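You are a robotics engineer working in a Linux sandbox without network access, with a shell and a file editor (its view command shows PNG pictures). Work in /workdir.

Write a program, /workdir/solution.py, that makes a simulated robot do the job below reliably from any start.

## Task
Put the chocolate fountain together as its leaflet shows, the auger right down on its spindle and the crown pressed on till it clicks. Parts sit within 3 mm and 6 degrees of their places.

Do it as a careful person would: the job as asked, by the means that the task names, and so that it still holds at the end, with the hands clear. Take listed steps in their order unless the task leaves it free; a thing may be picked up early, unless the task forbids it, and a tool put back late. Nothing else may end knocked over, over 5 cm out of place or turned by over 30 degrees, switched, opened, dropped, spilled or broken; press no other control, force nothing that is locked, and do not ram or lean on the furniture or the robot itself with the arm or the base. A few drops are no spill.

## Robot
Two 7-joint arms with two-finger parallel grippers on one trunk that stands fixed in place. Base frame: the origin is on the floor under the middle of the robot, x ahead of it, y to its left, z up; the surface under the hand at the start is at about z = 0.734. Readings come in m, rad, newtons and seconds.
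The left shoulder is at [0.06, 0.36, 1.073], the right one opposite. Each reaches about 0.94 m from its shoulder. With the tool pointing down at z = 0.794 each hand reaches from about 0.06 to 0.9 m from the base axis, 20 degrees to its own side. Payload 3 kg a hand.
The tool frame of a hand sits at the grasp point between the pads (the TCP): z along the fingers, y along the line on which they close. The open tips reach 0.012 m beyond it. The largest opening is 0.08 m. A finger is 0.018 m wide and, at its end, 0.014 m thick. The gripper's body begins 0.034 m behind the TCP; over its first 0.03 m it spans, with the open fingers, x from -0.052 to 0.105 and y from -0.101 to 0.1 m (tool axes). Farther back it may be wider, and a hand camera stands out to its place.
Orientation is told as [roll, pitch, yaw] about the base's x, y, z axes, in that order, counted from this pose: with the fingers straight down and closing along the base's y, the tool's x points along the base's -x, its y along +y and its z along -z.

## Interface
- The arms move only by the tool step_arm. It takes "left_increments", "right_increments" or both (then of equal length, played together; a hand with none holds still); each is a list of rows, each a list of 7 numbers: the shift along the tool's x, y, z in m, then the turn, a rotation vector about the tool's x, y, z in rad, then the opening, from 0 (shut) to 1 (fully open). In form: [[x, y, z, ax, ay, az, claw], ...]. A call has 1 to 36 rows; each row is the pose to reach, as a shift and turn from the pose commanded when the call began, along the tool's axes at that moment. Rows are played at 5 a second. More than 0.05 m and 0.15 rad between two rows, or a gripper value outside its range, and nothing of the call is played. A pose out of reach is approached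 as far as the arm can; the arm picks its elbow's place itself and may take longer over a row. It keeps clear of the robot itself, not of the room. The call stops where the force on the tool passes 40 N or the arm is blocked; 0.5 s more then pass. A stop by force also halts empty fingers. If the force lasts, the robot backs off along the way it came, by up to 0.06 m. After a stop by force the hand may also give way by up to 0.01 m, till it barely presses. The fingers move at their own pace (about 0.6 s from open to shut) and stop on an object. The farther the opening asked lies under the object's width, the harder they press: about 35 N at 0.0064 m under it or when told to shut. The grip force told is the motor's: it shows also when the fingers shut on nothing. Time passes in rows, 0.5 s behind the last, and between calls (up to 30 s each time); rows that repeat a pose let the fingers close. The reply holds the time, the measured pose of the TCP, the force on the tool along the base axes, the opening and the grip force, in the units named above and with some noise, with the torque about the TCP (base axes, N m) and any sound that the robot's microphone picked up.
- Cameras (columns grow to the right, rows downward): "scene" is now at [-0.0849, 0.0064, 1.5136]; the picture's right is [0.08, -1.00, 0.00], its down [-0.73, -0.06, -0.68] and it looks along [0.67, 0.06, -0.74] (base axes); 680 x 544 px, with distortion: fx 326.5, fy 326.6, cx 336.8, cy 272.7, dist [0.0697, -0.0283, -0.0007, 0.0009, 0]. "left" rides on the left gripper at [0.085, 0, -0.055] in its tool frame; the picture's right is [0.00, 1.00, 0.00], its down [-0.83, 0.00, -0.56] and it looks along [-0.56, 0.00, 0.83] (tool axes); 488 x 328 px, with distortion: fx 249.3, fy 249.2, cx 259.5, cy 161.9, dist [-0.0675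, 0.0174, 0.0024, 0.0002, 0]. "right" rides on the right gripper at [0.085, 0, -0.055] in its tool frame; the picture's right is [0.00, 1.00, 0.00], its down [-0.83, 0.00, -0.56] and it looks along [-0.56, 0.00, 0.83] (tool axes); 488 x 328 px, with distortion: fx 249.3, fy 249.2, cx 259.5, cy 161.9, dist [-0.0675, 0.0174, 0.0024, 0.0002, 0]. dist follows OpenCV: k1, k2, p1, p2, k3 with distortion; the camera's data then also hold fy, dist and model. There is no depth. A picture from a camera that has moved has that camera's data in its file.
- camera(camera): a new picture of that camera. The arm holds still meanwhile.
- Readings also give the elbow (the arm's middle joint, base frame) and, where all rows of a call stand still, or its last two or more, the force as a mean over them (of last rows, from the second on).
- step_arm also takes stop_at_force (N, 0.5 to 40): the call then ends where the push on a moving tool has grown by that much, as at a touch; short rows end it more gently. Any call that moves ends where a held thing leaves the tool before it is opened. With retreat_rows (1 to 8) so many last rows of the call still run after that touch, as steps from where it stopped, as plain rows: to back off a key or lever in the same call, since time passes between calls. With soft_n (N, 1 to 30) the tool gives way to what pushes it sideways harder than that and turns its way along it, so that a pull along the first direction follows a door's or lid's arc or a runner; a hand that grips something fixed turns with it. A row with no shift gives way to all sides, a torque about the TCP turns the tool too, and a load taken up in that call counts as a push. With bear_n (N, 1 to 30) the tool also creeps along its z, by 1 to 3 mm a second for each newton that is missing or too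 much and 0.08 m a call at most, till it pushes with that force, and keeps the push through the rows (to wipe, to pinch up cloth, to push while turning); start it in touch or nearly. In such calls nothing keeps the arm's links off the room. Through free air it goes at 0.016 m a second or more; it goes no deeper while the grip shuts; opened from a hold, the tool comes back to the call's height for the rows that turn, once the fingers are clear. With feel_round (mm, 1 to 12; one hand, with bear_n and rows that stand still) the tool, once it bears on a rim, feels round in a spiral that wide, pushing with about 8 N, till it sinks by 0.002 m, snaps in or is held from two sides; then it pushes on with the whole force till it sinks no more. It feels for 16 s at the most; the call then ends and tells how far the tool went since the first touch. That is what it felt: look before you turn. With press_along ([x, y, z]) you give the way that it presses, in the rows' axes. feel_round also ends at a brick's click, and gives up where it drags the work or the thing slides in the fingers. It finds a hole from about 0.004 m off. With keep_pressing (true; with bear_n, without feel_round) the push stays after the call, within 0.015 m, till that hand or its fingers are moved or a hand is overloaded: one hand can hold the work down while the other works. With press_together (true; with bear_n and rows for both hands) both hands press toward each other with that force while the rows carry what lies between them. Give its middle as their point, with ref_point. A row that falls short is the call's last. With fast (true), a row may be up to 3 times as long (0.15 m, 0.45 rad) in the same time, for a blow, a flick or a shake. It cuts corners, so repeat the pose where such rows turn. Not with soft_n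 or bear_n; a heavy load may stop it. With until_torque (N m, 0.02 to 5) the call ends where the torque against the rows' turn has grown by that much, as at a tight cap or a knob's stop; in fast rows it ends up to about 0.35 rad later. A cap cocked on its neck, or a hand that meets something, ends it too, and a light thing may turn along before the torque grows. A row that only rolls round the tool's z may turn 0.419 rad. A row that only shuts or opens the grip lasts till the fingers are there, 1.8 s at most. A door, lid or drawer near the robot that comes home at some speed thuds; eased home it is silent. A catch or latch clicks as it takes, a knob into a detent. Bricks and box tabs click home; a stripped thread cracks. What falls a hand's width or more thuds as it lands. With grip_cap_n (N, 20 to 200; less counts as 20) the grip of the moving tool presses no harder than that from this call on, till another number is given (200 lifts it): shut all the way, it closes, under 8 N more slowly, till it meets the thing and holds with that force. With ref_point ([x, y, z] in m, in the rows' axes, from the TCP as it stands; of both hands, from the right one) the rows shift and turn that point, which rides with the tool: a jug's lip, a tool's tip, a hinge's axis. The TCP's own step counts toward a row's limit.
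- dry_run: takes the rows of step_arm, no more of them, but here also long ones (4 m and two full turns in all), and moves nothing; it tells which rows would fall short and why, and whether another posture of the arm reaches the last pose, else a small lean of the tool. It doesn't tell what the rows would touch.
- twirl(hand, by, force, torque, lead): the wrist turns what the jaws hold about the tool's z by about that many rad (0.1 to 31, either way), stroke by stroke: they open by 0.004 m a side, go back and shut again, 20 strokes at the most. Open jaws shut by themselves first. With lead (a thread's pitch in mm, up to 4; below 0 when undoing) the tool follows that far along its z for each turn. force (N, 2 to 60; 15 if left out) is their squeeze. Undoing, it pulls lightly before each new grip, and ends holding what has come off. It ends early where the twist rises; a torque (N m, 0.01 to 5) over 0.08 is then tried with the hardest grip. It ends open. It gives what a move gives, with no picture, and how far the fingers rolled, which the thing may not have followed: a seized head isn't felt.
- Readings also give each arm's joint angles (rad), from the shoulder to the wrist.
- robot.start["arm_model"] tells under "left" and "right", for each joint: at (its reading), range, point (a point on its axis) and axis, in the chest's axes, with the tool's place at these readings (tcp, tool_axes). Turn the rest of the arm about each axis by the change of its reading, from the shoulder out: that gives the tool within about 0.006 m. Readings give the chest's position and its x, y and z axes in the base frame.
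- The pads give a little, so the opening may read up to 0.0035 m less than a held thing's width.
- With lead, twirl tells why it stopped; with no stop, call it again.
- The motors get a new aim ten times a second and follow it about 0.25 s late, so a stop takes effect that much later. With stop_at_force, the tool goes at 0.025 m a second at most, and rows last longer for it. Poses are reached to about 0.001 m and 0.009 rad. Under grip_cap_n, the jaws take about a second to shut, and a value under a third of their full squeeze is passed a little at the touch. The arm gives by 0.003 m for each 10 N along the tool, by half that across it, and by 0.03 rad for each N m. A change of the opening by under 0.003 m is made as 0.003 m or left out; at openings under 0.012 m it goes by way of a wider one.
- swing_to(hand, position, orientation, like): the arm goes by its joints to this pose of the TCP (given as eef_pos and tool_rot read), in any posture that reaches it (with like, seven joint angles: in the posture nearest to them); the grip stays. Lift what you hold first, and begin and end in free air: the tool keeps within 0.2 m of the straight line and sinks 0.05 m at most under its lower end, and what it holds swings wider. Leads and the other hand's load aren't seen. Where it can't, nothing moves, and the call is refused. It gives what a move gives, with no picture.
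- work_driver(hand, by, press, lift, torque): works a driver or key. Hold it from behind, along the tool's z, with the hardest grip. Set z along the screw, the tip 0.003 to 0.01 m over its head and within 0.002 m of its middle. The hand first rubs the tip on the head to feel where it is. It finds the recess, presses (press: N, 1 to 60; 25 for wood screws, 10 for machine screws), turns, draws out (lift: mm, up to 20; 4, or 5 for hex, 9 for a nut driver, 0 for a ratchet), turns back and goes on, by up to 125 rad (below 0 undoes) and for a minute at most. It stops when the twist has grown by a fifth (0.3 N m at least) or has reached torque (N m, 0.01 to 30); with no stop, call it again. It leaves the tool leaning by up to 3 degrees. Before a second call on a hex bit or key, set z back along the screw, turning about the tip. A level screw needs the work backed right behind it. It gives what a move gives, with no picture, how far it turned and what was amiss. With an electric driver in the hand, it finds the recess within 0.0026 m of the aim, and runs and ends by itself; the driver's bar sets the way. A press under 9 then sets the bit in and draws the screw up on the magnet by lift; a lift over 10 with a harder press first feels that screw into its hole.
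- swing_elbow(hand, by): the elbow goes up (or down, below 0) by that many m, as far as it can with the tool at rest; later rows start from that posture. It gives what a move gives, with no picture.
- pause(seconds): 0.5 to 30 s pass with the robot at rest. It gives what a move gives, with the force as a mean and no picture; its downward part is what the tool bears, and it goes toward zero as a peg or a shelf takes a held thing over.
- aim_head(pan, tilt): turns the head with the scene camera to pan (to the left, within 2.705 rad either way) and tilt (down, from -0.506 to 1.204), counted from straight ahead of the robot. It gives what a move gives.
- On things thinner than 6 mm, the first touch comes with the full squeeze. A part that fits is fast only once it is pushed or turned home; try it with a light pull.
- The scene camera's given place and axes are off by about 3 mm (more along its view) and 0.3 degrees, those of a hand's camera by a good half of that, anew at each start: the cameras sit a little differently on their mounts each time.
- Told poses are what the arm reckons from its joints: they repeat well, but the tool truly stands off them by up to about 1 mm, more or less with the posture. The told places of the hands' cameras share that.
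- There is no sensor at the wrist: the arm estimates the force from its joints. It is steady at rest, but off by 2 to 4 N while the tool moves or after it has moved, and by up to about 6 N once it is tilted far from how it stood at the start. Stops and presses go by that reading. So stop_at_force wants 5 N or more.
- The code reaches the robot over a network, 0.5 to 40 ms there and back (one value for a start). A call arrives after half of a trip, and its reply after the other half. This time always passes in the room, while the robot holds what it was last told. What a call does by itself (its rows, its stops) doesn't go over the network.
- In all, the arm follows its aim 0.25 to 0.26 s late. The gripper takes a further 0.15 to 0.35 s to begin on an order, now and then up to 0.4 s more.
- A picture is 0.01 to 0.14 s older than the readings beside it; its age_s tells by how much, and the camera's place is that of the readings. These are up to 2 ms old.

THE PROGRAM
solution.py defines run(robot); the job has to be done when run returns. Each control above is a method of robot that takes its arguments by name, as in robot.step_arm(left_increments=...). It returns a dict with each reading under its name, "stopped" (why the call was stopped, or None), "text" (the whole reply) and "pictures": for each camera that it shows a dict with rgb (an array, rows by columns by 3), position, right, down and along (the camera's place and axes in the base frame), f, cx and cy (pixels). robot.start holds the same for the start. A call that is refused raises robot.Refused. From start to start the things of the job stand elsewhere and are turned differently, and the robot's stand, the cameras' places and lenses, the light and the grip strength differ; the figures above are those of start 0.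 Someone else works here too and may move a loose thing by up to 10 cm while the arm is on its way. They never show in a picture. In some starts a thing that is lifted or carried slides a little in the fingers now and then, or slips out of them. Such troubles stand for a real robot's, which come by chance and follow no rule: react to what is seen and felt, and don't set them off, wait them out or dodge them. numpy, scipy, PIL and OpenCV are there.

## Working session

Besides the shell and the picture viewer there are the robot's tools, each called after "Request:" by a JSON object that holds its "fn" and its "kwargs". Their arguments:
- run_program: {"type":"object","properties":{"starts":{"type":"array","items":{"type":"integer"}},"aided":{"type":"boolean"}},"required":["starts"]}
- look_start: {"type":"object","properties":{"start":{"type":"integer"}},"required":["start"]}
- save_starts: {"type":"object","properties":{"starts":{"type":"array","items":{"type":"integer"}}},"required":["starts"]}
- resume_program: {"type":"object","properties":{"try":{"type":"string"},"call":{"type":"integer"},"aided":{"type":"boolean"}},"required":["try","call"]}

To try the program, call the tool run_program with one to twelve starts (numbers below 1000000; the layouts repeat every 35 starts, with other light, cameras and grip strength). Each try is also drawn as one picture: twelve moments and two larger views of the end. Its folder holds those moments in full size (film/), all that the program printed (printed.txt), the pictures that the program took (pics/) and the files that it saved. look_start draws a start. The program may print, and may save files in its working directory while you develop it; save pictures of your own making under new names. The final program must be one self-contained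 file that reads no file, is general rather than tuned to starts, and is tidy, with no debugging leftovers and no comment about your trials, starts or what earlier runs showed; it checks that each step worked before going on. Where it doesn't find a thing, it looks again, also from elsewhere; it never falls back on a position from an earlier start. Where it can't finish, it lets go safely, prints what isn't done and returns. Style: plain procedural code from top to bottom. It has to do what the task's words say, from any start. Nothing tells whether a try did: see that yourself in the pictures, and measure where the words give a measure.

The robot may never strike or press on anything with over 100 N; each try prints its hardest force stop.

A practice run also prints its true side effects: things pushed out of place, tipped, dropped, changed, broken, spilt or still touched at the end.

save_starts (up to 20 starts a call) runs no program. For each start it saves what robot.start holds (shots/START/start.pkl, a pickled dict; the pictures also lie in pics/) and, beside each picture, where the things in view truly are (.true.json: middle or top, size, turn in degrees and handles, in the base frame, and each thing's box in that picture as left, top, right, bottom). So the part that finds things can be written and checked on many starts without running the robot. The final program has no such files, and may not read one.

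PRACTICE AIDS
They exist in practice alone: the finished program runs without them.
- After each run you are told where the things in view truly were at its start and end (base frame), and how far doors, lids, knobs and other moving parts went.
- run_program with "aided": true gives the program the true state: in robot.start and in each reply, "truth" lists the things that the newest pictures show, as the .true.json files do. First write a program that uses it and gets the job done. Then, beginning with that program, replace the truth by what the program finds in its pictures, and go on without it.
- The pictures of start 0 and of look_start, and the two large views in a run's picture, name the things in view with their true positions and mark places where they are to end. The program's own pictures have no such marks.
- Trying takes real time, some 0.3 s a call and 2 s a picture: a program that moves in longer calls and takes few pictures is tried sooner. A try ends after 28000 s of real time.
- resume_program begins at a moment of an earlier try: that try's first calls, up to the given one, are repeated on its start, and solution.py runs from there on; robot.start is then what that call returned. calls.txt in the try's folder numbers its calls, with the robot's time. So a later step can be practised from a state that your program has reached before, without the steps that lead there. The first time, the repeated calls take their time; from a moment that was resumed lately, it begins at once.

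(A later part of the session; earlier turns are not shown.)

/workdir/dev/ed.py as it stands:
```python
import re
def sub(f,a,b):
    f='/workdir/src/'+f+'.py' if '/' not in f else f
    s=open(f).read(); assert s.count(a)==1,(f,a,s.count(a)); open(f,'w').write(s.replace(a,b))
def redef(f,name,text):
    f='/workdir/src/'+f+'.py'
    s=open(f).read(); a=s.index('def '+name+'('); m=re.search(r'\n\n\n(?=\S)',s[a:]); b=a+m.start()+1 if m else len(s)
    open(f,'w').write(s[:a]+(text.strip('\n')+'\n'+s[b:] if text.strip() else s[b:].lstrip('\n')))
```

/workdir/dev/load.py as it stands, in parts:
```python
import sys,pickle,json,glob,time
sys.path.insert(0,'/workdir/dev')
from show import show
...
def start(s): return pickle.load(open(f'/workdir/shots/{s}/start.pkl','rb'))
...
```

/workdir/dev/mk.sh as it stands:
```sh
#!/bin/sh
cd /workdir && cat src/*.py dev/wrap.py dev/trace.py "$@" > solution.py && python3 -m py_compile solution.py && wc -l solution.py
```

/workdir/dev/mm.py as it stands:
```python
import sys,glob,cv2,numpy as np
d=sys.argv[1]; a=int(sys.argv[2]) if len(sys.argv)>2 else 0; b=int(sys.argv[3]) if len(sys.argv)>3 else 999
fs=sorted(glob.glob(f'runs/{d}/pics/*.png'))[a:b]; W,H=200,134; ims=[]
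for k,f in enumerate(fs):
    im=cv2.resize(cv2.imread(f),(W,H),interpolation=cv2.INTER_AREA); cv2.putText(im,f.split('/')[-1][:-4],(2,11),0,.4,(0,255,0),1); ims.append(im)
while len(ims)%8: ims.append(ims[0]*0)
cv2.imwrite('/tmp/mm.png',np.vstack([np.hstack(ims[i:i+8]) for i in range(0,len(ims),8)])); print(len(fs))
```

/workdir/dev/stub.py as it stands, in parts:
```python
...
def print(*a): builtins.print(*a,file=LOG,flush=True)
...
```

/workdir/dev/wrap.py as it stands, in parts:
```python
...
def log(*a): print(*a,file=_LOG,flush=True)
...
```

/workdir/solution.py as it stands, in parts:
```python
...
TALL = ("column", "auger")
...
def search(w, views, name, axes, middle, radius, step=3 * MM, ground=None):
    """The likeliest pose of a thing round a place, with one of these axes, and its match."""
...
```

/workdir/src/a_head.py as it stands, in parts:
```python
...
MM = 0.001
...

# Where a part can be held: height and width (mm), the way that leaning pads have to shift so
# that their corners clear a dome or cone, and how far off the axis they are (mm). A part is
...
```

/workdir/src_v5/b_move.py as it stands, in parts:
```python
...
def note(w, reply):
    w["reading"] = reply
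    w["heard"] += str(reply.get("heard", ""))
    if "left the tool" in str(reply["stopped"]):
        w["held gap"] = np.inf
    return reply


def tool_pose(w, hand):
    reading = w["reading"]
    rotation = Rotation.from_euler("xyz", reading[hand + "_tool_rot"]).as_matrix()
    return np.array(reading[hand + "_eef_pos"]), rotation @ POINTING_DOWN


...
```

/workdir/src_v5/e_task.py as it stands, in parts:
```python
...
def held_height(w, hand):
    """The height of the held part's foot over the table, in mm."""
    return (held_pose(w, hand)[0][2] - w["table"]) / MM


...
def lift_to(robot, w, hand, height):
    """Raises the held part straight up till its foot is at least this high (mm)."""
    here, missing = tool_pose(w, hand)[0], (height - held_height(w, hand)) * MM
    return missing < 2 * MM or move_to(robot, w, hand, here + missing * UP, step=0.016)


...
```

Request:
{"fn": "run_program", "kwargs": {"starts": [130,131,132,133,134,135,136,137,138,139,140,141]}}

```text
start 130: the program ran to its end; ended at 233 s after 150 calls; force stops 0; side effects: none; picture: runs/051_start130/film.png
truly, at the start (base frame, m): fountain base middle [0.683, -0.002, 0.782], turned 136.0 degrees; fountain column middle [0.586, 0.122, 0.803], turned -17.0 degrees; fountain auger middle [0.487, 0.029, 0.826], turned -144.0 degrees; large fountain tier middle [0.866, 0.182, 0.752], turned 137.0 degrees; small fountain tier middle [0.625, -0.164, 0.75], turned -132.0 degrees; fountain crown middle [0.514, -0.113, 0.744], turned 51.0 degrees; auger stand middle [0.487, 0.029, 0.755], turned -144.0 degrees; fountain leaflet middle [0.886, -0.232, 0.866], turned -119.0 degrees
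truly, at the end (base frame, m): fountain base middle [0.683, -0.002, 0.782], turned 136.0 degrees; fountain column middle [0.683, -0.002, 0.869], turned -31.0 degrees; fountain auger middle [0.683, -0.002, 0.884], turned -159.0 degrees; large fountain tier middle [0.683, -0.002, 0.851], turned 92.0 degrees; small fountain tier middle [0.683, -0.002, 0.898], turned -99.0 degrees; fountain crown middle [0.683, -0.002, 0.938], turned 66.0 degrees
The fountain is put together.

start 131: the program ran to its end; ended at 241 s after 157 calls; force stops 0; side effects: none; picture: runs/051_start131/film.png
truly, at the start (base frame, m): fountain base middle [0.656, 0.184, 0.774], turned -122.0 degrees; fountain column middle [0.749, 0.277, 0.795], turned 49.0 degrees; fountain auger middle [0.49, 0.197, 0.818], turned -115.0 degrees; large fountain tier middle [0.82, 0.437, 0.744], turned -169.0 degrees; small fountain tier middle [0.605, -0.026, 0.742], turned 131.0 degrees; fountain crown middle [0.493, 0.065, 0.736], turned 62.0 degrees; auger stand middle [0.49, 0.197, 0.747], turned -115.0 degrees
truly, at the end (base frame, m): fountain base middle [0.656, 0.184, 0.774], turned -122.0 degrees; fountain column middle [0.656, 0.184, 0.861], turned 34.0 degrees; fountain auger middle [0.656, 0.184, 0.876], turned -115.0 degrees; large fountain tier middle [0.656, 0.184, 0.843], turned 115.0 degrees; small fountain tier middle [0.656, 0.184, 0.89], turned 161.0 degrees; fountain crown middle [0.656, 0.184, 0.93], turned 65.0 degrees
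The fountain is put together.

start 132: the program ran to its end; ended at 241 s after 150 calls; force stops 0; side effects: none; picture: runs/051_start132/film.png
truly, at the start (base frame, m): fountain base middle [0.693, 0.115, 0.785], turned -29.0 degrees; fountain column middle [0.759, 0.256, 0.806], turned -4.0 degrees; fountain auger middle [0.551, 0.021, 0.829], turned -106.0 degrees; large fountain tier middle [0.909, 0.244, 0.755], turned -50.0 degrees; small fountain tier middle [0.699, -0.15, 0.753], turned 160.0 degrees; fountain crown middle [0.569, -0.11, 0.747], turned -131.0 degrees; auger stand middle [0.551, 0.021, 0.759], turned -106.0 degrees
truly, at the end (base frame, m): fountain base middle [0.693, 0.115, 0.785], turned -29.0 degrees; fountain column middle [0.693, 0.114, 0.872], turned -19.0 degrees; fountain auger middle [0.693, 0.115, 0.887], turned -92.0 degrees; large fountain tier middle [0.693, 0.114, 0.854], turned -124.0 degrees; small fountain tier middle [0.693, 0.114, 0.901], turned 130.0 degrees; fountain crown middle [0.693, 0.114, 0.941], turned -116.0 degrees
The fountain is put together.

start 133: the program ran to its end; ended at 639 s after 154 calls; force stops 0; side effects: fountain column on the floor; picture: runs/051_start133/film.png
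truly, at the start (base frame, m): fountain base middle [0.729, 0.093, 0.771], turned -30.0 degrees; fountain column middle [0.708, 0.336, 0.792], turned 58.0 degrees; fountain auger middle [0.497, 0.016, 0.815], turned -133.0 degrees; large fountain tier middle [0.877, 0.249, 0.741], turned 93.0 degrees; small fountain tier middle [0.597, -0.033, 0.739], turned -153.0 degrees; fountain crown middle [0.446, -0.07, 0.733], turned 136.0 degrees; fountain leaflet middle [0.848, -0.181, 0.854], turned -137.0 degrees; auger stand middle [0.497, 0.016, 0.744], turned -133.0 degrees
truly, at the end (base frame, m): fountain base middle [0.729, 0.093, 0.771], turned -30.0 degrees; fountain column middle [0.21, 0.512, 0.014], turned -110.0 degrees; fountain auger middle [0.497, 0.016, 0.815], turned -133.0 degrees; large fountain tier middle [0.877, 0.249, 0.741], turned 93.0 degrees; small fountain tier middle [0.597, -0.033, 0.739], turned -153.0 degrees; fountain crown middle [0.446, -0.07, 0.733], turned 136.0 degrees
Not done: these parts are not on the fountain: column, auger, large tier, small tier, crown

start 134: the program ran to its end; ended at 265 s after 173 calls; force stops 0; side effects: none; picture: runs/051_start134/film.png
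truly, at the start (base frame, m): fountain base middle [0.681, 0.041, 0.783], turned -123.0 degrees; fountain column middle [0.582, 0.211, 0.804], turned -173.0 degrees; fountain auger middle [0.495, 0.059, 0.827], turned -119.0 degrees; large fountain tier middle [0.806, 0.233, 0.753], turned 47.0 degrees; small fountain tier middle [0.592, -0.119, 0.751], turned 63.0 degrees; fountain crown middle [0.452, -0.027, 0.745], turned -124.0 degrees; auger stand middle [0.495, 0.059, 0.756], turned -119.0 degrees; fountain leaflet middle [0.916, -0.115, 0.867], turned -142.0 degrees
truly, at the end (base frame, m): fountain base middle [0.681, 0.041, 0.783], turned -123.0 degrees; fountain column middle [0.681, 0.041, 0.87], turned 172.0 degrees; fountain auger middle [0.681, 0.041, 0.885], turned -117.0 degrees; large fountain tier middle [0.681, 0.041, 0.852], turned 17.0 degrees; small fountain tier middle [0.681, 0.041, 0.899], turned 91.0 degrees; fountain crown middle [0.681, 0.041, 0.939], turned -108.0 degrees
The fountain is put together.

start 135: the program ran to its end; ended at 306 s after 197 calls; force stops 0; side effects: none; picture: runs/051_start135/film.png
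truly, at the start (base frame, m): fountain base middle [0.677, 0.108, 0.787], turned -98.0 degrees; fountain column middle [0.609, 0.315, 0.808], turned -179.0 degrees; fountain auger middle [0.573, -0.013, 0.831], turned -106.0 degrees; large fountain tier middle [0.739, 0.313, 0.757], turned 55.0 degrees; small fountain tier middle [0.766, -0.12, 0.755], turned -14.0 degrees; fountain crown middle [0.656, -0.097, 0.749], turned 132.0 degrees; auger stand middle [0.573, -0.013, 0.76], turned -106.0 degrees
truly, at the end (base frame, m): fountain base middle [0.677, 0.108, 0.787], turned -98.0 degrees; fountain column middle [0.678, 0.108, 0.874], turned 166.0 degrees; fountain auger middle [0.677, 0.108, 0.889], turned -92.0 degrees; large fountain tier middle [0.678, 0.108, 0.856], turned 60.0 degrees; small fountain tier middle [0.678, 0.108, 0.903], turned 1.0 degrees; fountain crown middle [0.678, 0.108, 0.943], turned 139.0 degrees
The fountain is put together.

start 136: the program ran to its end; ended at 235 s after 147 calls; force stops 0; side effects: none; picture: runs/051_start136/film.png
truly, at the start (base frame, m): fountain base middle [0.584, 0.094, 0.786], turned -6.0 degrees; fountain column middle [0.532, 0.245, 0.807], turned 76.0 degrees; fountain auger middle [0.432, -0.042, 0.83], turned -92.0 degrees; large fountain tier middle [0.699, 0.304, 0.756], turned -41.0 degrees; small fountain tier middle [0.644, -0.106, 0.754], turned -13.0 degrees; fountain crown middle [0.54, -0.112, 0.748], turned 149.0 degrees; auger stand middle [0.432, -0.042, 0.76], turned -92.0 degrees
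truly, at the end (base frame, m): fountain base middle [0.584, 0.094, 0.786], turned -6.0 degrees; fountain column middle [0.584, 0.095, 0.873], turned 62.0 degrees; fountain auger middle [0.584, 0.095, 0.888], turned -77.0 degrees; large fountain tier middle [0.583, 0.095, 0.855], turned -86.0 degrees; small fountain tier middle [0.584, 0.095, 0.902], turned 2.0 degrees; fountain crown middle [0.584, 0.095, 0.942], turned 164.0 degrees
The fountain is put together.

start 137: the program ran to its end; ended at 286 s after 190 calls; force stops 0; side effects: none; picture: runs/051_start137/film.png
truly, at the start (base frame, m): fountain base middle [0.693, 0.267, 0.784], turned 148.0 degrees; fountain column middle [0.553, 0.365, 0.805], turned -28.0 degrees; fountain auger middle [0.504, 0.252, 0.828], turned -138.0 degrees; large fountain tier middle [0.728, 0.512, 0.754], turned -164.0 degrees; small fountain tier middle [0.405, 0.114, 0.752], turned -132.0 degrees; fountain crown middle [0.573, 0.096, 0.746], turned 0.0 degrees; fountain leaflet middle [0.885, 0.073, 0.867], turned -110.0 degrees; auger stand middle [0.504, 0.252, 0.757], turned -138.0 degrees
truly, at the end (base frame, m): fountain base middle [0.693, 0.267, 0.784], turned 148.0 degrees; fountain column middle [0.693, 0.266, 0.871], turned -42.0 degrees; fountain auger middle [0.693, 0.267, 0.886], turned -138.0 degrees; large fountain tier middle [0.693, 0.267, 0.853], turned 159.0 degrees; small fountain tier middle [0.693, 0.266, 0.9], turned -147.0 degrees; fountain crown middle [0.693, 0.266, 0.94], turned 15.0 degrees
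The fountain is put together.

start 138: the program ran to its end; ended at 273 s after 145 calls; force stops 0; side effects: none; picture: runs/051_start138/film.png
truly, at the start (base frame, m): fountain base middle [0.695, 0.112, 0.785], turned -123.0 degrees; fountain column middle [0.717, 0.309, 0.806], turned 46.0 degrees; fountain auger middle [0.55, -0.012, 0.829], turned -119.0 degrees; large fountain tier middle [0.889, 0.293, 0.755], turned 52.0 degrees; small fountain tier middle [0.627, -0.123, 0.753], turned 13.0 degrees; fountain crown middle [0.447, 0.015, 0.747], turned 53.0 degrees; auger stand middle [0.55, -0.012, 0.759], turned -119.0 degrees
truly, at the end (base frame, m): fountain base middle [0.695, 0.112, 0.785], turned -123.0 degrees; fountain column middle [0.695, 0.111, 0.872], turned 26.0 degrees; fountain auger middle [0.695, 0.111, 0.887], turned -123.0 degrees; large fountain tier middle [0.695, 0.111, 0.854], turned -15.0 degrees; small fountain tier middle [0.695, 0.111, 0.901], turned 53.0 degrees; fountain crown middle [0.695, 0.111, 0.941], turned 68.0 degrees
The fountain is put together.

start 139: the program ran to its end; ended at 223 s after 145 calls; force stops 0; side effects: none; picture: runs/051_start139/film.png
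truly, at the start (base frame, m): fountain base middle [0.609, 0.125, 0.78], turned -72.0 degrees; fountain column middle [0.509, 0.38, 0.801], turned -59.0 degrees; fountain auger middle [0.57, -0.043, 0.824], turned -111.0 degrees; large fountain tier middle [0.67, 0.361, 0.75], turned 89.0 degrees; small fountain tier middle [0.709, -0.113, 0.748], turned -5.0 degrees; fountain crown middle [0.461, -0.106, 0.742], turned 15.0 degrees; auger stand middle [0.57, -0.043, 0.754], turned -111.0 degrees; fountain leaflet middle [0.893, 0.099, 0.864], turned -88.0 degrees
truly, at the end (base frame, m): fountain base middle [0.609, 0.125, 0.78], turned -72.0 degrees; fountain column middle [0.609, 0.125, 0.867], turned -89.0 degrees; fountain auger middle [0.609, 0.125, 0.882], turned -129.0 degrees; large fountain tier middle [0.608, 0.125, 0.849], turned 60.0 degrees; small fountain tier middle [0.609, 0.125, 0.896], turned 85.0 degrees; fountain crown middle [0.609, 0.125, 0.936], turned 45.0 degrees
The fountain is put together.

start 140: the program ran to its end; ended at 211 s after 141 calls; force stops 0; side effects: none; picture: runs/051_start140/film.png
truly, at the start (base frame, m): fountain base middle [0.591, 0.141, 0.775], turned -128.0 degrees; fountain column middle [0.736, 0.342, 0.796], turned 137.0 degrees; fountain auger middle [0.459, 0.062, 0.819], turned -132.0 degrees; large fountain tier middle [0.802, 0.232, 0.745], turned 70.0 degrees; small fountain tier middle [0.554, -0.062, 0.743], turned -9.0 degrees; fountain crown middle [0.419, -0.037, 0.737], turned -10.0 degrees; fountain leaflet middle [0.824, -0.096, 0.858], turned -121.0 degrees; auger stand middle [0.459, 0.062, 0.748], turned -132.0 degrees
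truly, at the end (base frame, m): fountain base middle [0.591, 0.141, 0.775], turned -128.0 degrees; fountain column middle [0.591, 0.14, 0.862], turned 123.0 degrees; fountain auger middle [0.591, 0.141, 0.877], turned -117.0 degrees; large fountain tier middle [0.591, 0.14, 0.844], turned -4.0 degrees; small fountain tier middle [0.591, 0.141, 0.891], turned 35.0 degrees; fountain crown middle [0.591, 0.14, 0.931], turned 20.0 degrees
The fountain is put together.

start 141: the program ran to its end; ended at 244 s after 151 calls; force stops 0; side effects: none; picture: runs/051_start141/film.png
truly, at the start (base frame, m): fountain base middle [0.663, 0.092, 0.778], turned -109.0 degrees; fountain column middle [0.597, 0.257, 0.799], turned -123.0 degrees; fountain auger middle [0.585, -0.064, 0.822], turned -117.0 degrees; large fountain tier middle [0.799, 0.329, 0.748], turned -174.0 degrees; small fountain tier middle [0.71, -0.101, 0.746], turned -3.0 degrees; fountain crown middle [0.487, -0.131, 0.74], turned 169.0 degrees; auger stand middle [0.585, -0.064, 0.751], turned -117.0 degrees; fountain leaflet middle [0.971, -0.016, 0.861], turned -102.0 degrees
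truly, at the end (base frame, m): fountain base middle [0.663, 0.092, 0.778], turned -109.0 degrees; fountain column middle [0.663, 0.093, 0.865], turned -138.0 degrees; fountain auger middle [0.663, 0.092, 0.88], turned -102.0 degrees; large fountain tier middle [0.663, 0.093, 0.847], turned 141.0 degrees; small fountain tier middle [0.663, 0.093, 0.894], turned -3.0 degrees; fountain crown middle [0.663, 0.093, 0.934], turned -161.0 degrees
The fountain is put together.
```

```bash
cd /workdir && python3 dev/mm.py 051_start133 0 32 && cp /tmp/mm.png /tmp/mm133.png; sed -n 10,50p runs/051_start133/calls.txt | tr '\n' ';'
```

```text
32
10 15.8 s swing_to;11 15.9 s camera;12 27.6 s swing_to;13 29.7 s swing_to;14 31.8 s swing_to;15 33.9 s swing_to;16 35.8 s step_arm;17 35.8 s camera;18 37.1 s step_arm;19 40.0 s step_arm;20 40.0 s camera;21 41.1 s step_arm;22 41.8 s step_arm;23 43.5 s step_arm;24 45.8 s step_arm;25 47.9 s step_arm;26 49.2 s step_arm;27 50.9 s step_arm;28 51.8 s step_arm;29 53.0 s step_arm;30 54.2 s swing_to;31 54.2 s camera;32 56.5 s swing_to;33 58.5 s swing_to;34 58.5 s camera;35 90.5 s swing_to;36 92.4 s swing_to;37 92.5 s camera;38 104.6 s swing_to;39 106.7 s swing_to;40 108.9 s swing_to;41 111.0 s swing_to;42 111.0 s camera;43 112.3 s swing_to;44 112.3 s camera;45 114.8 s swing_to;46 117.1 s swing_to;47 117.1 s camera;48 144.9 s swing_to;49 144.9 s camera;50 150.9 s swing_to;
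```

View /tmp/mm133.png

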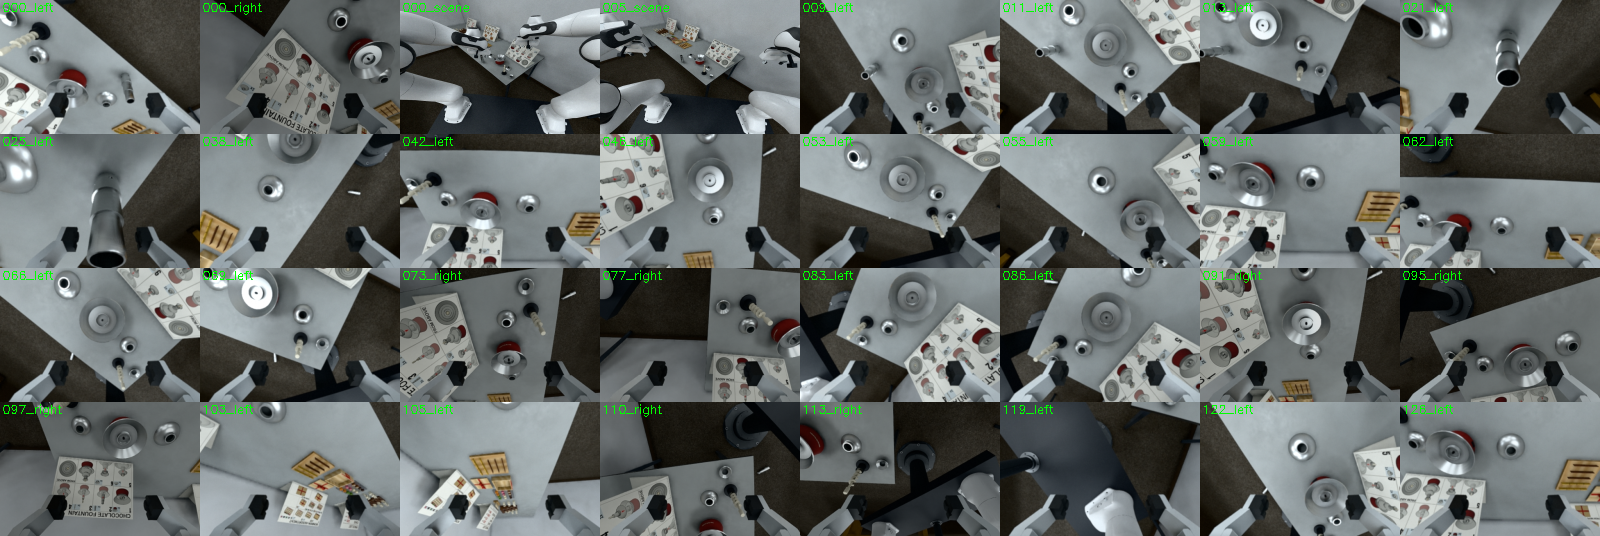

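```bash
cd /workdir && grep -n "lift_to(robot" src_v1/e_task.py src_v2/e_task.py src_v3/e_task.py | cut -c1-150; python3 - <<'E'
import glob,re
for f in sorted(glob.glob('runs/*/log.txt')):
    L=open(f).read().split('\n'); part=None; sol=open(f[:-7]+'solution.py').read(); mode='straight' if 'name not in TALL or lift_to' in sol else 'other'
    plan=''
    for i,l in enumerate(L):
        if l.startswith('PLAN'): plan=l
        if ('left the tool' in l or 'DROP' in l) and 'assemble column' in plan:
            if 'left the tool' in l and any('DROP' in x for x in L[i:i+2]): continue
            h=next((re.search(r' h ([-\d.]+)',x).group(1) for x in L[i:i+3] if re.search(r' h ([-\d.]+)',x)),'?')
            nx=next((x for x in L[i:] if ' column m' in x and 'true tilt' in x),'')
            nf=next((x for x in L[i:] if 'find column' in x),'')
            print(f[5:-8],mode,'IND' if 'DROP' in l else 'NAT '+' '.join(l.split()[1:3]+l.split()[5:7]),'h',h,l.split(' r ')[1] if ' r ' in l else '','->',(nf or nx).split('true tilt')[-1][:22])
E
```

```text
src_v1/e_task.py:115:def lift_to(robot, w, hand, height):
src_v1/e_task.py:185:    if not (sits_well(w, hand, name) and lift_to(robot, w, hand, hover)
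src_v1/e_task.py:229:    lifted = name not in TALL or lift_to(robot, w, hand, over)
src_v1/e_task.py:239:        lifted = holds(w, hand) and lift_to(robot, w, hand, over)
src_v2/e_task.py:121:def lift_to(robot, w, hand, height):
src_v2/e_task.py:221:    if not (sits_well(w, hand) and lift_to(robot, w, hand, hover)
src_v2/e_task.py:266:    lifted = name not in TALL or lift_to(robot, w, hand, over)
src_v2/e_task.py:276:        lifted = holds(w, hand) and lift_to(robot, w, hand, over)
src_v3/e_task.py:136:def lift_to(robot, w, hand, height):
src_v3/e_task.py:243:    if not (sits_well(w, hand) and lift_to(robot, w, hand, hover)
src_v3/e_task.py:288:    lifted = name not in TALL or lift_to(robot, w, hand, over)
src_v3/e_task.py:298:        lifted = holds(w, hand) and lift_to(robot, w, hand, over)
012_start12 other NAT hold_at move_to row 4 h 95.8  ->  0
012_start3 other NAT lift_to move_to row 7 h ?  ->  0
013_start20 other IND h 123 72 ->  90 r 236 z 21
013_start21 other IND h 122 50 ->  85 r 9 z 104
014_start60 straight NAT lift_to move_to row 6 h ?  -> 
014_start62 straight NAT put_on carry row 5 h 121.7  -> 
015_start19 straight IND h ?  ->  90 r 190 z 22
015_start20 straight IND h ?  ->  90 r 262 z 21
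015_start26 straight NAT lift_to move_to row 9 h ?  ->  90 r 238 z 20
016_start1 straight IND h ?  ->  90 r 224 z 21
016_start25 straight IND h ?  ->  90 r 224 z 21
016_start28 straight IND h ?  ->  0 r 245 z 70
016_start28 straight NAT lift_to move_to row 6 h ?  ->  0 r 246 z 70
016_start32 straight IND h ?  ->  90 r 148 z 22
017_start30 straight NAT hold_at move_to row 1 h 113.6  ->  0 r 0 z 136
019_start12 straight IND h 121 69 ->  86 r 8 z 105
037_start19 straight NAT lift_to move_to row 8 h ?  ->  90 r 363 z -708
042_start70 straight IND h 122 148 ->  90 r 260 z 21
042_start72 straight IND h 123 168 ->  90 r 112 z 22
042_start73 straight IND h 122 97 ->  90 r 179 z 21
042_start74 straight IND h 122 114 ->  0 r 124 z 69
042_start76 straight IND h 122 121 ->  90 r 207 z 21
042_start77 straight IND h 123 113 ->  0 r 126 z 70
042_start79 straight IND h 122 183 ->  71 r 214 z 42
042_start80 straight IND h 122 106 ->  90 r 269 z 22
042_start81 straight IND h 123 70 ->  90 r 203 z 22
042_start83 straight IND h 122 77 ->  27 r 115 z 72
042_start83 straight NAT lift_to move_to row 5 h ?  ->  0 r 183 z 69
042_start87 straight IND h 122 100 ->  0 r 105 z 69
042_start99 straight IND h 121 56 ->  90 r 6 z 101
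046_start75 straight IND h 122 88 ->  90 r 319 z -707
046_start85 straight IND h 122 134 ->  0 r 132 z 70
049_start121 straight NAT lift_to move_to row 5 h ?  ->  0 r 180 z 70
049_start121 straight NAT lift_to move_to row 9 h ?  ->  90 r 249 z 22
```

```bash
cd /workdir && cat > /tmp/e.py <<'E'
import sys; sys.path.insert(0,'/workdir/dev')
from ed import *
sub('e_task','lifted = name not in TALL or lift_to(robot, w, hand, over)','lifted = name not in TALL or lift_to(robot, w, hand, FIRST_LIFTS[name])')
sub('a_head','''# Where a part can be held:''','''# How high (mm) a tall part's foot goes straight up before the part is carried sideways.
FIRST_LIFTS = {"column": 40, "auger": 230}

# Where a part can be held:''')
E
python3 /tmp/e.py
cat > dev/drops.py <<'E'
# repeated induced drops of the column along its carry to the base
_follow=follow; _D=dict(n=0)
def follow(robot,w,hand,shifts,spins,step=0.03):
    st=[f.name for f in _tb.extract_stack()]
    g=_D.setdefault('g',np.random.default_rng(zlib.crc32(repr(robot.start['left_eef_pos']).encode())+SEED))
    if st[-2]=='carry' and 'put_on' in st and 'set_down' not in st and _D['n']<N:
        _D['n']+=1; way=np.vstack([np.zeros(6),np.hstack([shifts,spins])]); L=np.r_[0,np.cumsum(np.maximum(np.linalg.norm(np.diff(way[:,:3],axis=0),axis=1),np.linalg.norm(np.diff(way[:,3:],axis=0),axis=1)*.02/.09)+1e-7)]
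        at=np.arange(0.02,L[-1]*g.uniform(*RANGE)+.04,0.02); at=np.r_[[0]*2,at]; rows=np.column_stack([np.interp(at,L,c) for c in way.T]); p,F=tool_pose(w,hand); h=held_height(w,hand)
        o=np.where(np.arange(len(rows))>=len(rows)-3,(w['held gap']+.008)/.08,0); d=rows[-3,:3]
        note(w,robot.step_arm(**{hand+'_increments':np.column_stack([rows[:,:3]@F,rows[:,3:]@F,o]).tolist()})); w['held gap']=np.inf
        log(f"!DROP column h {h+d[2]/MM:.0f} r {np.linalg.norm((p+d-w['things']['base'][0])[:2])/MM:.0f}")
        return False
    return _follow(robot,w,hand,shifts,spins,step)
_assemble=assemble
def assemble(robot,w,name): return name=='column' and _assemble(robot,w,name)
E
cat > dev/ds.py <<'E'
import glob,sys,re
for f in sorted(glob.glob(f'runs/{sys.argv[1]}*/log.txt')):
    o=''; new=False
    for l in open(f):
        if 'DROP' in l: o+=' | '+l.split('column')[1].strip().replace('h ','h').replace('r ','r'); new=True
        elif 'find column' in l and new: o+=' t'+l.split('true tilt ')[1].split()[0]+' z'+l.split()[-1]; new=False
        elif 'PLAN set_aside' in l and 'NONE' not in l: o+=' '+(l.split()[5] if 'column' in l else 'other')
        elif 'shift_free' in l: o+=' s' if 'True' in l else ' x'
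        elif 'left the tool' in l and 'follow' not in l: o+=' NAT'
        elif '!reach_for' in l: o+=' miss'
        elif re.search('assemble column (True|False)',l): o+=' => '+l.split()[-1]
    print(f[5:-8],o)
E
echo 'SEED=31; N=4; RANGE=(0.05,0.6)' > dev/cfg2.py; sh dev/mk.sh dev/cfg2.py dev/drops.py
```

```text
1728 solution.py
```

Request:
{"fn": "run_program", "kwargs": {"starts": [28,19,16,2,4,6,9,10,21,30,34,0], "aided": true}}

```text
start 28: the program ran to its end; ended at 809 s after 187 calls; force stops 0; side effects: none; picture: runs/052_start28/film.png
truly, at the start (base frame, m): fountain base middle [0.729, 0.093, 0.777], turned -30.0 degrees; fountain column middle [0.708, 0.336, 0.798], turned 58.0 degrees; fountain auger middle [0.497, 0.016, 0.821], turned -133.0 degrees; large fountain tier middle [0.877, 0.249, 0.747], turned 93.0 degrees; small fountain tier middle [0.597, -0.033, 0.745], turned -153.0 degrees; fountain crown middle [0.446, -0.07, 0.739], turned 136.0 degrees; auger stand middle [0.497, 0.016, 0.751], turned -133.0 degrees; fountain leaflet middle [0.848, -0.181, 0.861], turned -137.0 degrees
truly, at the end (base frame, m): fountain base middle [0.729, 0.093, 0.777], turned -30.0 degrees; fountain column middle [0.825, 0.089, 0.749], turned -158.0 degrees; fountain auger middle [0.497, 0.016, 0.821], turned -133.0 degrees; large fountain tier middle [0.879, 0.25, 0.747], turned 94.0 degrees; small fountain tier middle [0.597, -0.033, 0.745], turned -153.0 degrees; fountain crown middle [0.446, -0.07, 0.739], turned 136.0 degrees
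Not done: these parts are not on the fountain: column, auger, large tier, small tier, crown

start 19: the program ran to its end; ended at 726 s after 288 calls; force stops 0; side effects: none; picture: runs/052_start19/film.png
truly, at the start (base frame, m): fountain base middle [0.66, 0.119, 0.784], turned -108.0 degrees; fountain column middle [0.529, 0.172, 0.805], turned -76.0 degrees; fountain auger middle [0.542, -0.015, 0.828], turned -111.0 degrees; large fountain tier middle [0.686, 0.325, 0.754], turned 107.0 degrees; small fountain tier middle [0.614, -0.147, 0.752], turned 49.0 degrees; fountain crown middle [0.502, -0.099, 0.746], turned -142.0 degrees; auger stand middle [0.542, -0.015, 0.758], turned -111.0 degrees
truly, at the end (base frame, m): fountain base middle [0.66, 0.119, 0.784], turned -108.0 degrees; fountain column middle [0.661, 0.119, 0.871], turned 90.0 degrees; fountain auger middle [0.542, -0.015, 0.828], turned -111.0 degrees; large fountain tier middle [0.686, 0.325, 0.754], turned 107.0 degrees; small fountain tier middle [0.614, -0.147, 0.752], turned 49.0 degrees; fountain crown middle [0.502, -0.099, 0.746], turned -142.0 degrees
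Not done: these parts are not on the fountain: auger, large tier, small tier, crown

start 16: the program ran to its end; ended at 472 s after 247 calls; force stops 0; side effects: none; picture: runs/052_start16/film.png
truly, at the start (base frame, m): fountain base middle [0.681, -0.107, 0.772], turned -60.0 degrees; fountain column middle [0.713, 0.11, 0.793], turned 132.0 degrees; fountain auger middle [0.472, -0.153, 0.816], turned -170.0 degrees; large fountain tier middle [0.866, -0.036, 0.742], turned -44.0 degrees; small fountain tier middle [0.549, -0.285, 0.74], turned 26.0 degrees; fountain crown middle [0.33, -0.122, 0.734], turned 139.0 degrees; fountain leaflet middle [0.789, -0.352, 0.856], turned -149.0 degrees; auger stand middle [0.472, -0.153, 0.745], turned -170.0 degrees
truly, at the end (base frame, m): fountain base middle [0.681, -0.107, 0.772], turned -60.0 degrees; fountain column middle [0.681, -0.107, 0.859], turned 45.0 degrees; fountain auger middle [0.472, -0.153, 0.816], turned -170.0 degrees; large fountain tier middle [0.509, -0.023, 0.742], turned -146.0 degrees; small fountain tier middle [0.549, -0.285, 0.74], turned 26.0 degrees; fountain crown middle [0.33, -0.122, 0.734], turned 139.0 degrees
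Not done: these parts are not on the fountain: auger, large tier, small tier, crown

start 2: the program ran to its end; ended at 616 s after 243 calls; force stops 0; side effects: none; picture: runs/052_start2/film.png
truly, at the start (base frame, m): fountain base middle [0.661, 0.083, 0.78], turned 60.0 degrees; fountain column middle [0.744, 0.315, 0.801], turned 98.0 degrees; fountain auger middle [0.46, -0.008, 0.824], turned -115.0 degrees; large fountain tier middle [0.894, 0.186, 0.75], turned -44.0 degrees; small fountain tier middle [0.543, -0.15, 0.748], turned 22.0 degrees; fountain crown middle [0.385, -0.074, 0.742], turned 178.0 degrees; auger stand middle [0.46, -0.008, 0.754], turned -115.0 degrees; fountain leaflet middle [0.839, -0.172, 0.864], turned -124.0 degrees
truly, at the end (base frame, m): fountain base middle [0.661, 0.083, 0.78], turned 60.0 degrees; fountain column middle [0.661, 0.083, 0.867], turned 7.0 degrees; fountain auger middle [0.46, -0.008, 0.824], turned -115.0 degrees; large fountain tier middle [0.92, 0.27, 0.75], turned -49.0 degrees; small fountain tier middle [0.543, -0.15, 0.748], turned 22.0 degrees; fountain crown middle [0.385, -0.074, 0.742], turned 178.0 degrees
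Not done: these parts are not on the fountain: auger, large tier, small tier, crown

start 4: the program ran to its end; ended at 1084 s after 332 calls; force stops 0; side effects: none; picture: runs/052_start4/film.png
truly, at the start (base frame, m): fountain base middle [0.756, 0.153, 0.778], turned -129.0 degrees; fountain column middle [0.787, 0.386, 0.799], turned 69.0 degrees; fountain auger middle [0.579, 0.176, 0.822], turned -132.0 degrees; large fountain tier middle [0.902, 0.328, 0.748], turned 121.0 degrees; small fountain tier middle [0.655, -0.061, 0.746], turned 115.0 degrees; fountain crown middle [0.509, 0.051, 0.74], turned -68.0 degrees; auger stand middle [0.579, 0.176, 0.752], turned -132.0 degrees
truly, at the end (base frame, m): fountain base middle [0.756, 0.153, 0.778], turned -129.0 degrees; fountain column middle [0.823, 0.074, 0.751], turned -55.0 degrees; fountain auger middle [0.579, 0.176, 0.822], turned -132.0 degrees; large fountain tier middle [0.902, 0.328, 0.748], turned 121.0 degrees; small fountain tier middle [0.655, -0.061, 0.746], turned 115.0 degrees; fountain crown middle [0.509, 0.051, 0.74], turned -68.0 degrees
Not done: these parts are not on the fountain: column, auger, large tier, small tier, crown

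start 6: the program ran to its end; ended at 570 s after 230 calls; force stops 0; side effects: none; picture: runs/052_start6/film.png
truly, at the start (base frame, m): fountain base middle [0.72, 0.035, 0.784], turned 147.0 degrees; fountain column middle [0.752, 0.314, 0.805], turned -17.0 degrees; fountain auger middle [0.555, 0.096, 0.828], turned -133.0 degrees; large fountain tier middle [0.9, 0.138, 0.754], turned 133.0 degrees; small fountain tier middle [0.523, -0.053, 0.752], turned 126.0 degrees; fountain crown middle [0.611, -0.104, 0.746], turned -140.0 degrees; auger stand middle [0.555, 0.096, 0.757], turned -133.0 degrees
truly, at the end (base frame, m): fountain base middle [0.72, 0.035, 0.784], turned 147.0 degrees; fountain column middle [0.72, 0.035, 0.871], turned -161.0 degrees; fountain auger middle [0.555, 0.096, 0.828], turned -133.0 degrees; large fountain tier middle [0.9, 0.138, 0.754], turned 133.0 degrees; small fountain tier middle [0.523, -0.053, 0.752], turned 126.0 degrees; fountain crown middle [0.611, -0.104, 0.746], turned -140.0 degrees
Not done: these parts are not on the fountain: auger, large tier, small tier, crown

start 9: the program ran to its end; ended at 585 s after 232 calls; force stops 0; side effects: none; picture: runs/052_start9/film.png
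truly, at the start (base frame, m): fountain base middle [0.738, 0.092, 0.789], turned 99.0 degrees; fountain column middle [0.567, 0.291, 0.81], turned 177.0 degrees; fountain auger middle [0.57, -0.001, 0.833], turned -56.0 degrees; large fountain tier middle [0.725, 0.332, 0.759], turned -154.0 degrees; small fountain tier middle [0.794, -0.101, 0.757], turned -67.0 degrees; fountain crown middle [0.684, -0.13, 0.751], turned -109.0 degrees; auger stand middle [0.57, -0.001, 0.762], turned -56.0 degrees
truly, at the end (base frame, m): fountain base middle [0.738, 0.092, 0.789], turned 99.0 degrees; fountain column middle [0.738, 0.092, 0.876], turned -166.0 degrees; fountain auger middle [0.57, -0.001, 0.833], turned -56.0 degrees; large fountain tier middle [0.725, 0.332, 0.759], turned -154.0 degrees; small fountain tier middle [0.794, -0.101, 0.757], turned -67.0 degrees; fountain crown middle [0.684, -0.13, 0.751], turned -109.0 degrees
Not done: these parts are not on the fountain: auger, large tier, small tier, crown

start 10: the program did not end by itself; ended at 204 s after 54 calls; force stops 0; side effects: fountain column on the floor; picture: runs/052_start10/film.png
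truly, at the start (base frame, m): fountain base middle [0.736, 0.077, 0.774], turned -106.0 degrees; fountain column middle [0.614, 0.269, 0.795], turned 61.0 degrees; fountain auger middle [0.554, 0.071, 0.818], turned -94.0 degrees; large fountain tier middle [0.795, 0.394, 0.744], turned -110.0 degrees; small fountain tier middle [0.778, -0.121, 0.742], turned -176.0 degrees; fountain crown middle [0.542, -0.067, 0.736], turned 103.0 degrees; auger stand middle [0.554, 0.071, 0.747], turned -94.0 degrees
truly, at the end (base frame, m): fountain base middle [0.736, 0.077, 0.774], turned -106.0 degrees; fountain column middle [0.254, 0.341, 0.017], turned 88.0 degrees; fountain auger middle [0.554, 0.071, 0.818], turned -94.0 degrees; large fountain tier middle [0.795, 0.394, 0.744], turned -110.0 degrees; small fountain tier middle [0.778, -0.121, 0.742], turned -176.0 degrees; fountain crown middle [0.542, -0.067, 0.736], turned 103.0 degrees; auger stand middle [0.554, 0.071, 0.747], turned -94.0 degrees

start 21: the program ran to its end; ended at 368 s after 189 calls; force stops 0; side effects: none; picture: runs/052_start21/film.png
truly, at the start (base frame, m): fountain base middle [0.652, 0.079, 0.773], turned 68.0 degrees; fountain column middle [0.576, 0.293, 0.794], turned 139.0 degrees; fountain auger middle [0.415, 0.092, 0.817], turned -134.0 degrees; large fountain tier middle [0.729, 0.337, 0.743], turned -147.0 degrees; small fountain tier middle [0.582, -0.112, 0.741], turned -22.0 degrees; fountain crown middle [0.499, -0.017, 0.735], turned -175.0 degrees; auger stand middle [0.415, 0.092, 0.746], turned -134.0 degrees
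truly, at the end (base frame, m): fountain base middle [0.652, 0.079, 0.773], turned 68.0 degrees; fountain column middle [0.652, 0.079, 0.86], turned 44.0 degrees; fountain auger middle [0.415, 0.092, 0.817], turned -134.0 degrees; large fountain tier middle [0.729, 0.337, 0.743], turned -147.0 degrees; small fountain tier middle [0.582, -0.112, 0.741], turned -22.0 degrees; fountain crown middle [0.499, -0.017, 0.735], turned -175.0 degrees
Not done: these parts are not on the fountain: auger, large tier, small tier, crown

start 30: the program ran to its end; ended at 531 s after 259 calls; force stops 0; side effects: none; picture: runs/052_start30/film.png
truly, at the start (base frame, m): fountain base middle [0.677, 0.108, 0.785], turned -98.0 degrees; fountain column middle [0.609, 0.315, 0.806], turned -179.0 degrees; fountain auger middle [0.573, -0.013, 0.829], turned -106.0 degrees; large fountain tier middle [0.739, 0.313, 0.755], turned 55.0 degrees; small fountain tier middle [0.766, -0.12, 0.753], turned -14.0 degrees; fountain crown middle [0.656, -0.098, 0.747], turned 132.0 degrees; auger stand middle [0.573, -0.013, 0.759], turned -106.0 degrees
truly, at the end (base frame, m): fountain base middle [0.677, 0.108, 0.785], turned -99.0 degrees; fountain column middle [0.677, 0.107, 0.872], turned -48.0 degrees; fountain auger middle [0.573, -0.013, 0.829], turned -106.0 degrees; large fountain tier middle [0.739, 0.313, 0.755], turned 55.0 degrees; small fountain tier middle [0.766, -0.12, 0.753], turned -14.0 degrees; fountain crown middle [0.656, -0.098, 0.747], turned 132.0 degrees
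Not done: these parts are not on the fountain: auger, large tier, small tier, crown

start 34: the program ran to its end; ended at 623 s after 258 calls; force stops 0; side effects: none; picture: runs/052_start34/film.png
truly, at the start (base frame, m): fountain base middle [0.609, 0.125, 0.789], turned -72.0 degrees; fountain column middle [0.509, 0.38, 0.81], turned -59.0 degrees; fountain auger middle [0.57, -0.043, 0.833], turned -111.0 degrees; large fountain tier middle [0.67, 0.361, 0.759], turned 89.0 degrees; small fountain tier middle [0.709, -0.113, 0.757], turned -5.0 degrees; fountain crown middle [0.461, -0.106, 0.751], turned 15.0 degrees; auger stand middle [0.57, -0.043, 0.762], turned -111.0 degrees
truly, at the end (base frame, m): fountain base middle [0.57, 0.134, 0.789], turned -36.0 degrees; fountain column middle [0.57, 0.135, 0.876], turned -7.0 degrees; fountain auger middle [0.57, -0.043, 0.833], turned -111.0 degrees; large fountain tier middle [0.676, 0.366, 0.759], turned 91.0 degrees; small fountain tier middle [0.709, -0.113, 0.757], turned -5.0 degrees; fountain crown middle [0.461, -0.106, 0.751], turned 15.0 degrees
Not done: these parts are not on the fountain: auger, large tier, small tier, crown

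start 0: the program ran to its end; ended at 992 s after 250 calls; force stops 0; side effects: fountain column on the floor; picture: runs/052_start0/film.png
truly, at the start (base frame, m): fountain base middle [0.591, 0.141, 0.783], turned -128.0 degrees; fountain column middle [0.736, 0.342, 0.804], turned 137.0 degrees; fountain auger middle [0.459, 0.063, 0.827], turned -132.0 degrees; large fountain tier middle [0.802, 0.232, 0.753], turned 70.0 degrees; small fountain tier middle [0.554, -0.062, 0.751], turned -9.0 degrees; fountain crown middle [0.419, -0.037, 0.745], turned -10.0 degrees; fountain leaflet middle [0.824, -0.095, 0.867], turned -121.0 degrees; auger stand middle [0.459, 0.063, 0.757], turned -132.0 degrees
truly, at the end (base frame, m): fountain base middle [0.591, 0.141, 0.783], turned -128.0 degrees; fountain column middle [0.506, 0.587, 0.026], turned -120.0 degrees; fountain auger middle [0.459, 0.063, 0.827], turned -132.0 degrees; large fountain tier middle [0.809, 0.231, 0.753], turned 70.0 degrees; small fountain tier middle [0.554, -0.062, 0.751], turned -9.0 degrees; fountain crown middle [0.419, -0.037, 0.745], turned -10.0 degrees
Not done: these parts are not on the fountain: column, auger, large tier, small tier, crown
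```

```bash
cd /workdir && cp /tmp/solution_v5.py solution.py; python3 dev/ds.py 052
```

```text
052_start0  | h41 r206 t0 z70 | h40 r155 t0 z70 | h99 r142 t90 z-708 118 miss 118 miss => False
052_start10  | h40 r168 t90 z-708
052_start16  other | h41 r221 t0 z70 | h40 r182 t0 z70 | h40 r163 t0 z70 NAT 42 NAT 118 | h112 r138 t0 z71 => True
052_start19  | h118 r130 t0 z70 | h120 r121 t0 z70 NAT | h120 r95 t90 z22 118 | h71 r140 t90 z21 12 42 118 => True
052_start2  | h88 r146 t0 z70 | h114 r133 t90 z22 x other miss s 12 118 | h40 r194 t0 z70 | h72 r142 t0 z70 => True
052_start21  | h40 r188 t0 z70 | h91 r139 t90 z22 42 118 | h41 r142 t0 z70 | h40 r148 t0 z70 => True
052_start28  NAT | h120 r131 t90 z22 s x x x => False
052_start30  | h120 r129 t90 z21 118 118 | h40 r330 t0 z70 NAT | h40 r318 t0 z70 | h56 r201 t90 z22 118 => True
052_start34  | h66 r155 t90 z22 x 118 | h47 r139 t0 z70 | h100 r136 t90 z22 s 88 118 | h111 r135 t0 z69 => True
052_start4  | h40 r215 t90 z22 42 miss 12 118 118 | h99 r139 t90 z22 130 118 | h99 r140 t90 z22 s s x x x => False
052_start6  | h39 r240 t0 z70 | h60 r145 t0 z70 | h80 r138 t90 z22 12 118 | h71 r144 t0 z70 NAT => True
052_start9  | h49 r153 t90 z22 118 | h40 r175 t0 z70 | h79 r139 t90 z22 118 | h119 r124 t90 z22 118 => True
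```

```bash
cd /workdir; cmp solution.py /tmp/solution_v5.py && echo same; cat runs/052_start10/printed.txt | tail -20; tail -25 runs/052_start10/log.txt | cut -c1-170; tail -8 runs/052_start10/calls.txt; ls -la runs/052_start10; free -m; df -h /workdir | tail -1
```

```text
same
   pic 11 right look_down_at
    search column x1 m 0.11 tilt 0.0 err [ 598.9 -388.8  777.9] true tilt 90
    on_tower column m 0.04 h 68.0 tilt 0.0 err [ 481.8 -262.8  845.9] true tilt 90
    search column x62 m 0.21 tilt 93.0 err [ 649.4 -380.1  744.2] true tilt 90
    search column x189 m 0.20 tilt 105.6 err [ 591.4 -331.3  808.7] true tilt 90
!  find column m 0.18 tilt 93.0 err [ 649.4 -380.1  744.2] true tilt 90 r 550 z -708
    fit check_closely column (3, 3, 0) m 0.19 d [-0.2 -0.   0. ] tilt 93.0 err [ 649.2 -380.2  744.2] true tilt 90
   pic 12 right look_down_at
    search column x1 m 0.09 tilt 0.0 err [ 531.1 -358.4  777.9] true tilt 90
    on_tower column m 0.05 h 66.8 tilt 0.0 err [ 483.2 -263.8  844.7] true tilt 90
    search column x62 m 0.10 tilt 90.0 err [ 602.4 -339.1  729.9] true tilt 90
    search column x189 m 0.21 tilt 166.4 err [ 536.9 -377.9  873.2] true tilt 90
!  find column m 0.15 tilt 166.4 err [ 536.9 -377.9  873.2] true tilt 90 r 550 z -708
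    fit check_closely column (3, 3, 0) m 0.31 d [0. 0. 0.] tilt 166.4 err [ 537.  -377.9  873.2] true tilt 90
   pic 13 right look_down_at
   pic 14 right look_down_at
    search base x1 m 0.56 tilt 0.0 err [-0.4 -0.2  0.4] true tilt 0
    search column x1 m 0.12 tilt 0.0 err [ 487.6 -512.4  777.9] true tilt 90
    on_tower column m 0.04 h 68.4 tilt 0.0 err [ 479.5 -263.6  846.3] true tilt 90
    search column x62 m 0.31 tilt 90.0 err [ 246.7 -349.8  729.9] true tilt 90
    search column x189 m 0.26 tilt 101.8 err [ 487.4 -262.8  821.6] true tilt 90
!  find column m 0.28 tilt 90.0 err [ 246.7 -349.8  729.9] true tilt 90 r 550 z -708
   pic 15 right look_down_at
    search column x1 m 0.05 tilt 0.0 err [ 285.5 -337.9  777.9] true tilt 90
    on_tower column m 0.03 h 79.7 tilt 0.0 err [ 480.1 -263.6  857.6] true tilt 90
47 155.3 s camera
48 168.2 s swing_to
49 168.2 s camera
50 170.5 s swing_to
51 172.5 s swing_to
52 172.5 s camera
53 204.2 s swing_to
54 204.2 s camera
total 1412
drwxr-xr-x   4 agent agent    4096 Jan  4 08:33 .
drwxr-xr-x 271 agent agent   12288 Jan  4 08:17 ..
-rw-r--r--   1 agent agent     996 Jan  1  1970 calls.txt
drwxr-xr-x   2 agent agent    4096 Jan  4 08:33 film
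-rw-r--r--   1 agent agent 1320600 Jan  1  1970 film.png
-rw-r--r--   1 agent agent    5698 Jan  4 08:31 log.txt
drwxr-xr-x   2 agent agent    4096 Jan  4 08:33 pics
-rw-r--r--   1 agent agent       0 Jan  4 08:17 printed.txt
-rw-r--r--   1 agent agent   84119 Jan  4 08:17 solution.py
               total        used        free      shared  buff/cache   available
Mem:            3984         370        3644          13         187        3614
Swap:              0           0           0
/dev/vda        252G  9.1G   73G  12% /
```

```bash
cd /workdir && grep -n "search base\|DROP\|STOP\|shift_free\|PLAN set_aside" runs/052_start34/log.txt | cut -c1-140 | tail -42
```

```text
2:    search base x1 m 0.43 tilt 0.0 err [-0.5  6.7 -9.5] true tilt 0
6:    search base x1 m 0.14 tilt 0.0 err [ -0.3   8.9 -33.5] true tilt 0
7:    search base x1 m 0.15 tilt 0.0 err [  1.4   7.6 -29.5] true tilt 0
8:    search base x1 m 0.16 tilt 0.0 err [  1.1   6.2 -25.5] true tilt 0
9:    search base x1 m 0.17 tilt 0.0 err [  1.1   5.  -21.5] true tilt 0
10:    search base x1 m 0.19 tilt 0.0 err [  0.3   3.3 -17.5] true tilt 0
11:    search base x1 m 0.22 tilt 0.0 err [ -1.    2.5 -13.5] true tilt 0
12:    search base x1 m 0.26 tilt 0.0 err [-1.3  1.4 -9.5] true tilt 0
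13:    search base x1 m 0.36 tilt 0.0 err [-1.6  0.5 -5.5] true tilt 0
14:    search base x1 m 0.48 tilt 0.0 err [-1.7 -0.2 -1.5] true tilt 0
15:    search base x1 m 0.46 tilt 0.0 err [-1.7 -0.4  2.5] true tilt 0
16:    search base x1 m 0.33 tilt 0.0 err [-1.8  0.7  6.5] true tilt 0
17:    search base x1 m 0.23 tilt 0.0 err [-1.6  0.3 10.5] true tilt 0
18:    search base x1 m 0.19 tilt 0.0 err [-1.2 -1.3 14.5] true tilt 0
34:!DROP column h 66 r 155
39:    search base x1 m 0.52 tilt 0.0 err [-1.7 -0.5  0.8] true tilt 0
55:PLAN set_aside column NONE t 109.7
56:PLAN set_aside column NONE t 109.7
58:  !shift_free column False
62:    search base x1 m 0.52 tilt 0.0 err [-1.7 -0.5  0.8] true tilt 0
78:PLAN set_aside column left grip 118 lean 70 cost 4.9 [0.2 0.8 0.  0.7 0.  2.  0.1] t 172.0
99:    search base x1 m 0.45 tilt 0.0 err [-0.7  0.4  0.8] true tilt 0
118:!DROP column h 47 r 139
123:    search base x1 m 0.53 tilt 0.0 err [-0.6  0.4  0.7] true tilt 0
142:!DROP column h 100 r 136
147:    search base x1 m 0.56 tilt 0.0 err [-0.6  0.4  0.5] true tilt 0
162:PLAN set_aside column NONE t 337.1
163:PLAN set_aside column NONE t 337.1
165:  !shift_free column True
168:    search base x1 m 0.57 tilt 0.0 err [-0.7  0.4  0.5] true tilt 0
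184:PLAN set_aside column NONE t 421.7
185:PLAN set_aside column left grip 88 lean -105 cost 1.3 [ 0.1  0.3 -0.   1.7 -0.   0.9 -3. ] t 421.7
196:    STOP set_down feel_along stopped in row 5 (left hand): the force on the tool changed   [0.2, 0.2, 1.0] [0.3, 0.4, -0.7]
200:    search base x1 m 0.59 tilt 0.0 err [-0.7  0.4  0.5] true tilt 0
215:PLAN set_aside column left grip 118 lean 40 cost 4.5 [-0.1 -0.5 -0.   2.7  1.1  0.8  1.4] t 503.1
235:    search base x1 m 0.57 tilt 0.0 err [-0.7  0.4  0.5] true tilt 0
254:    STOP put_on carry None thud [-0.9, -1.9, 0.6] [0.4, 0.0, -0.5]
255:!DROP column h 111 r 135
260:    search base x1 m 0.54 tilt 0.0 err [-0.7  0.4  1.3] true tilt 0
```

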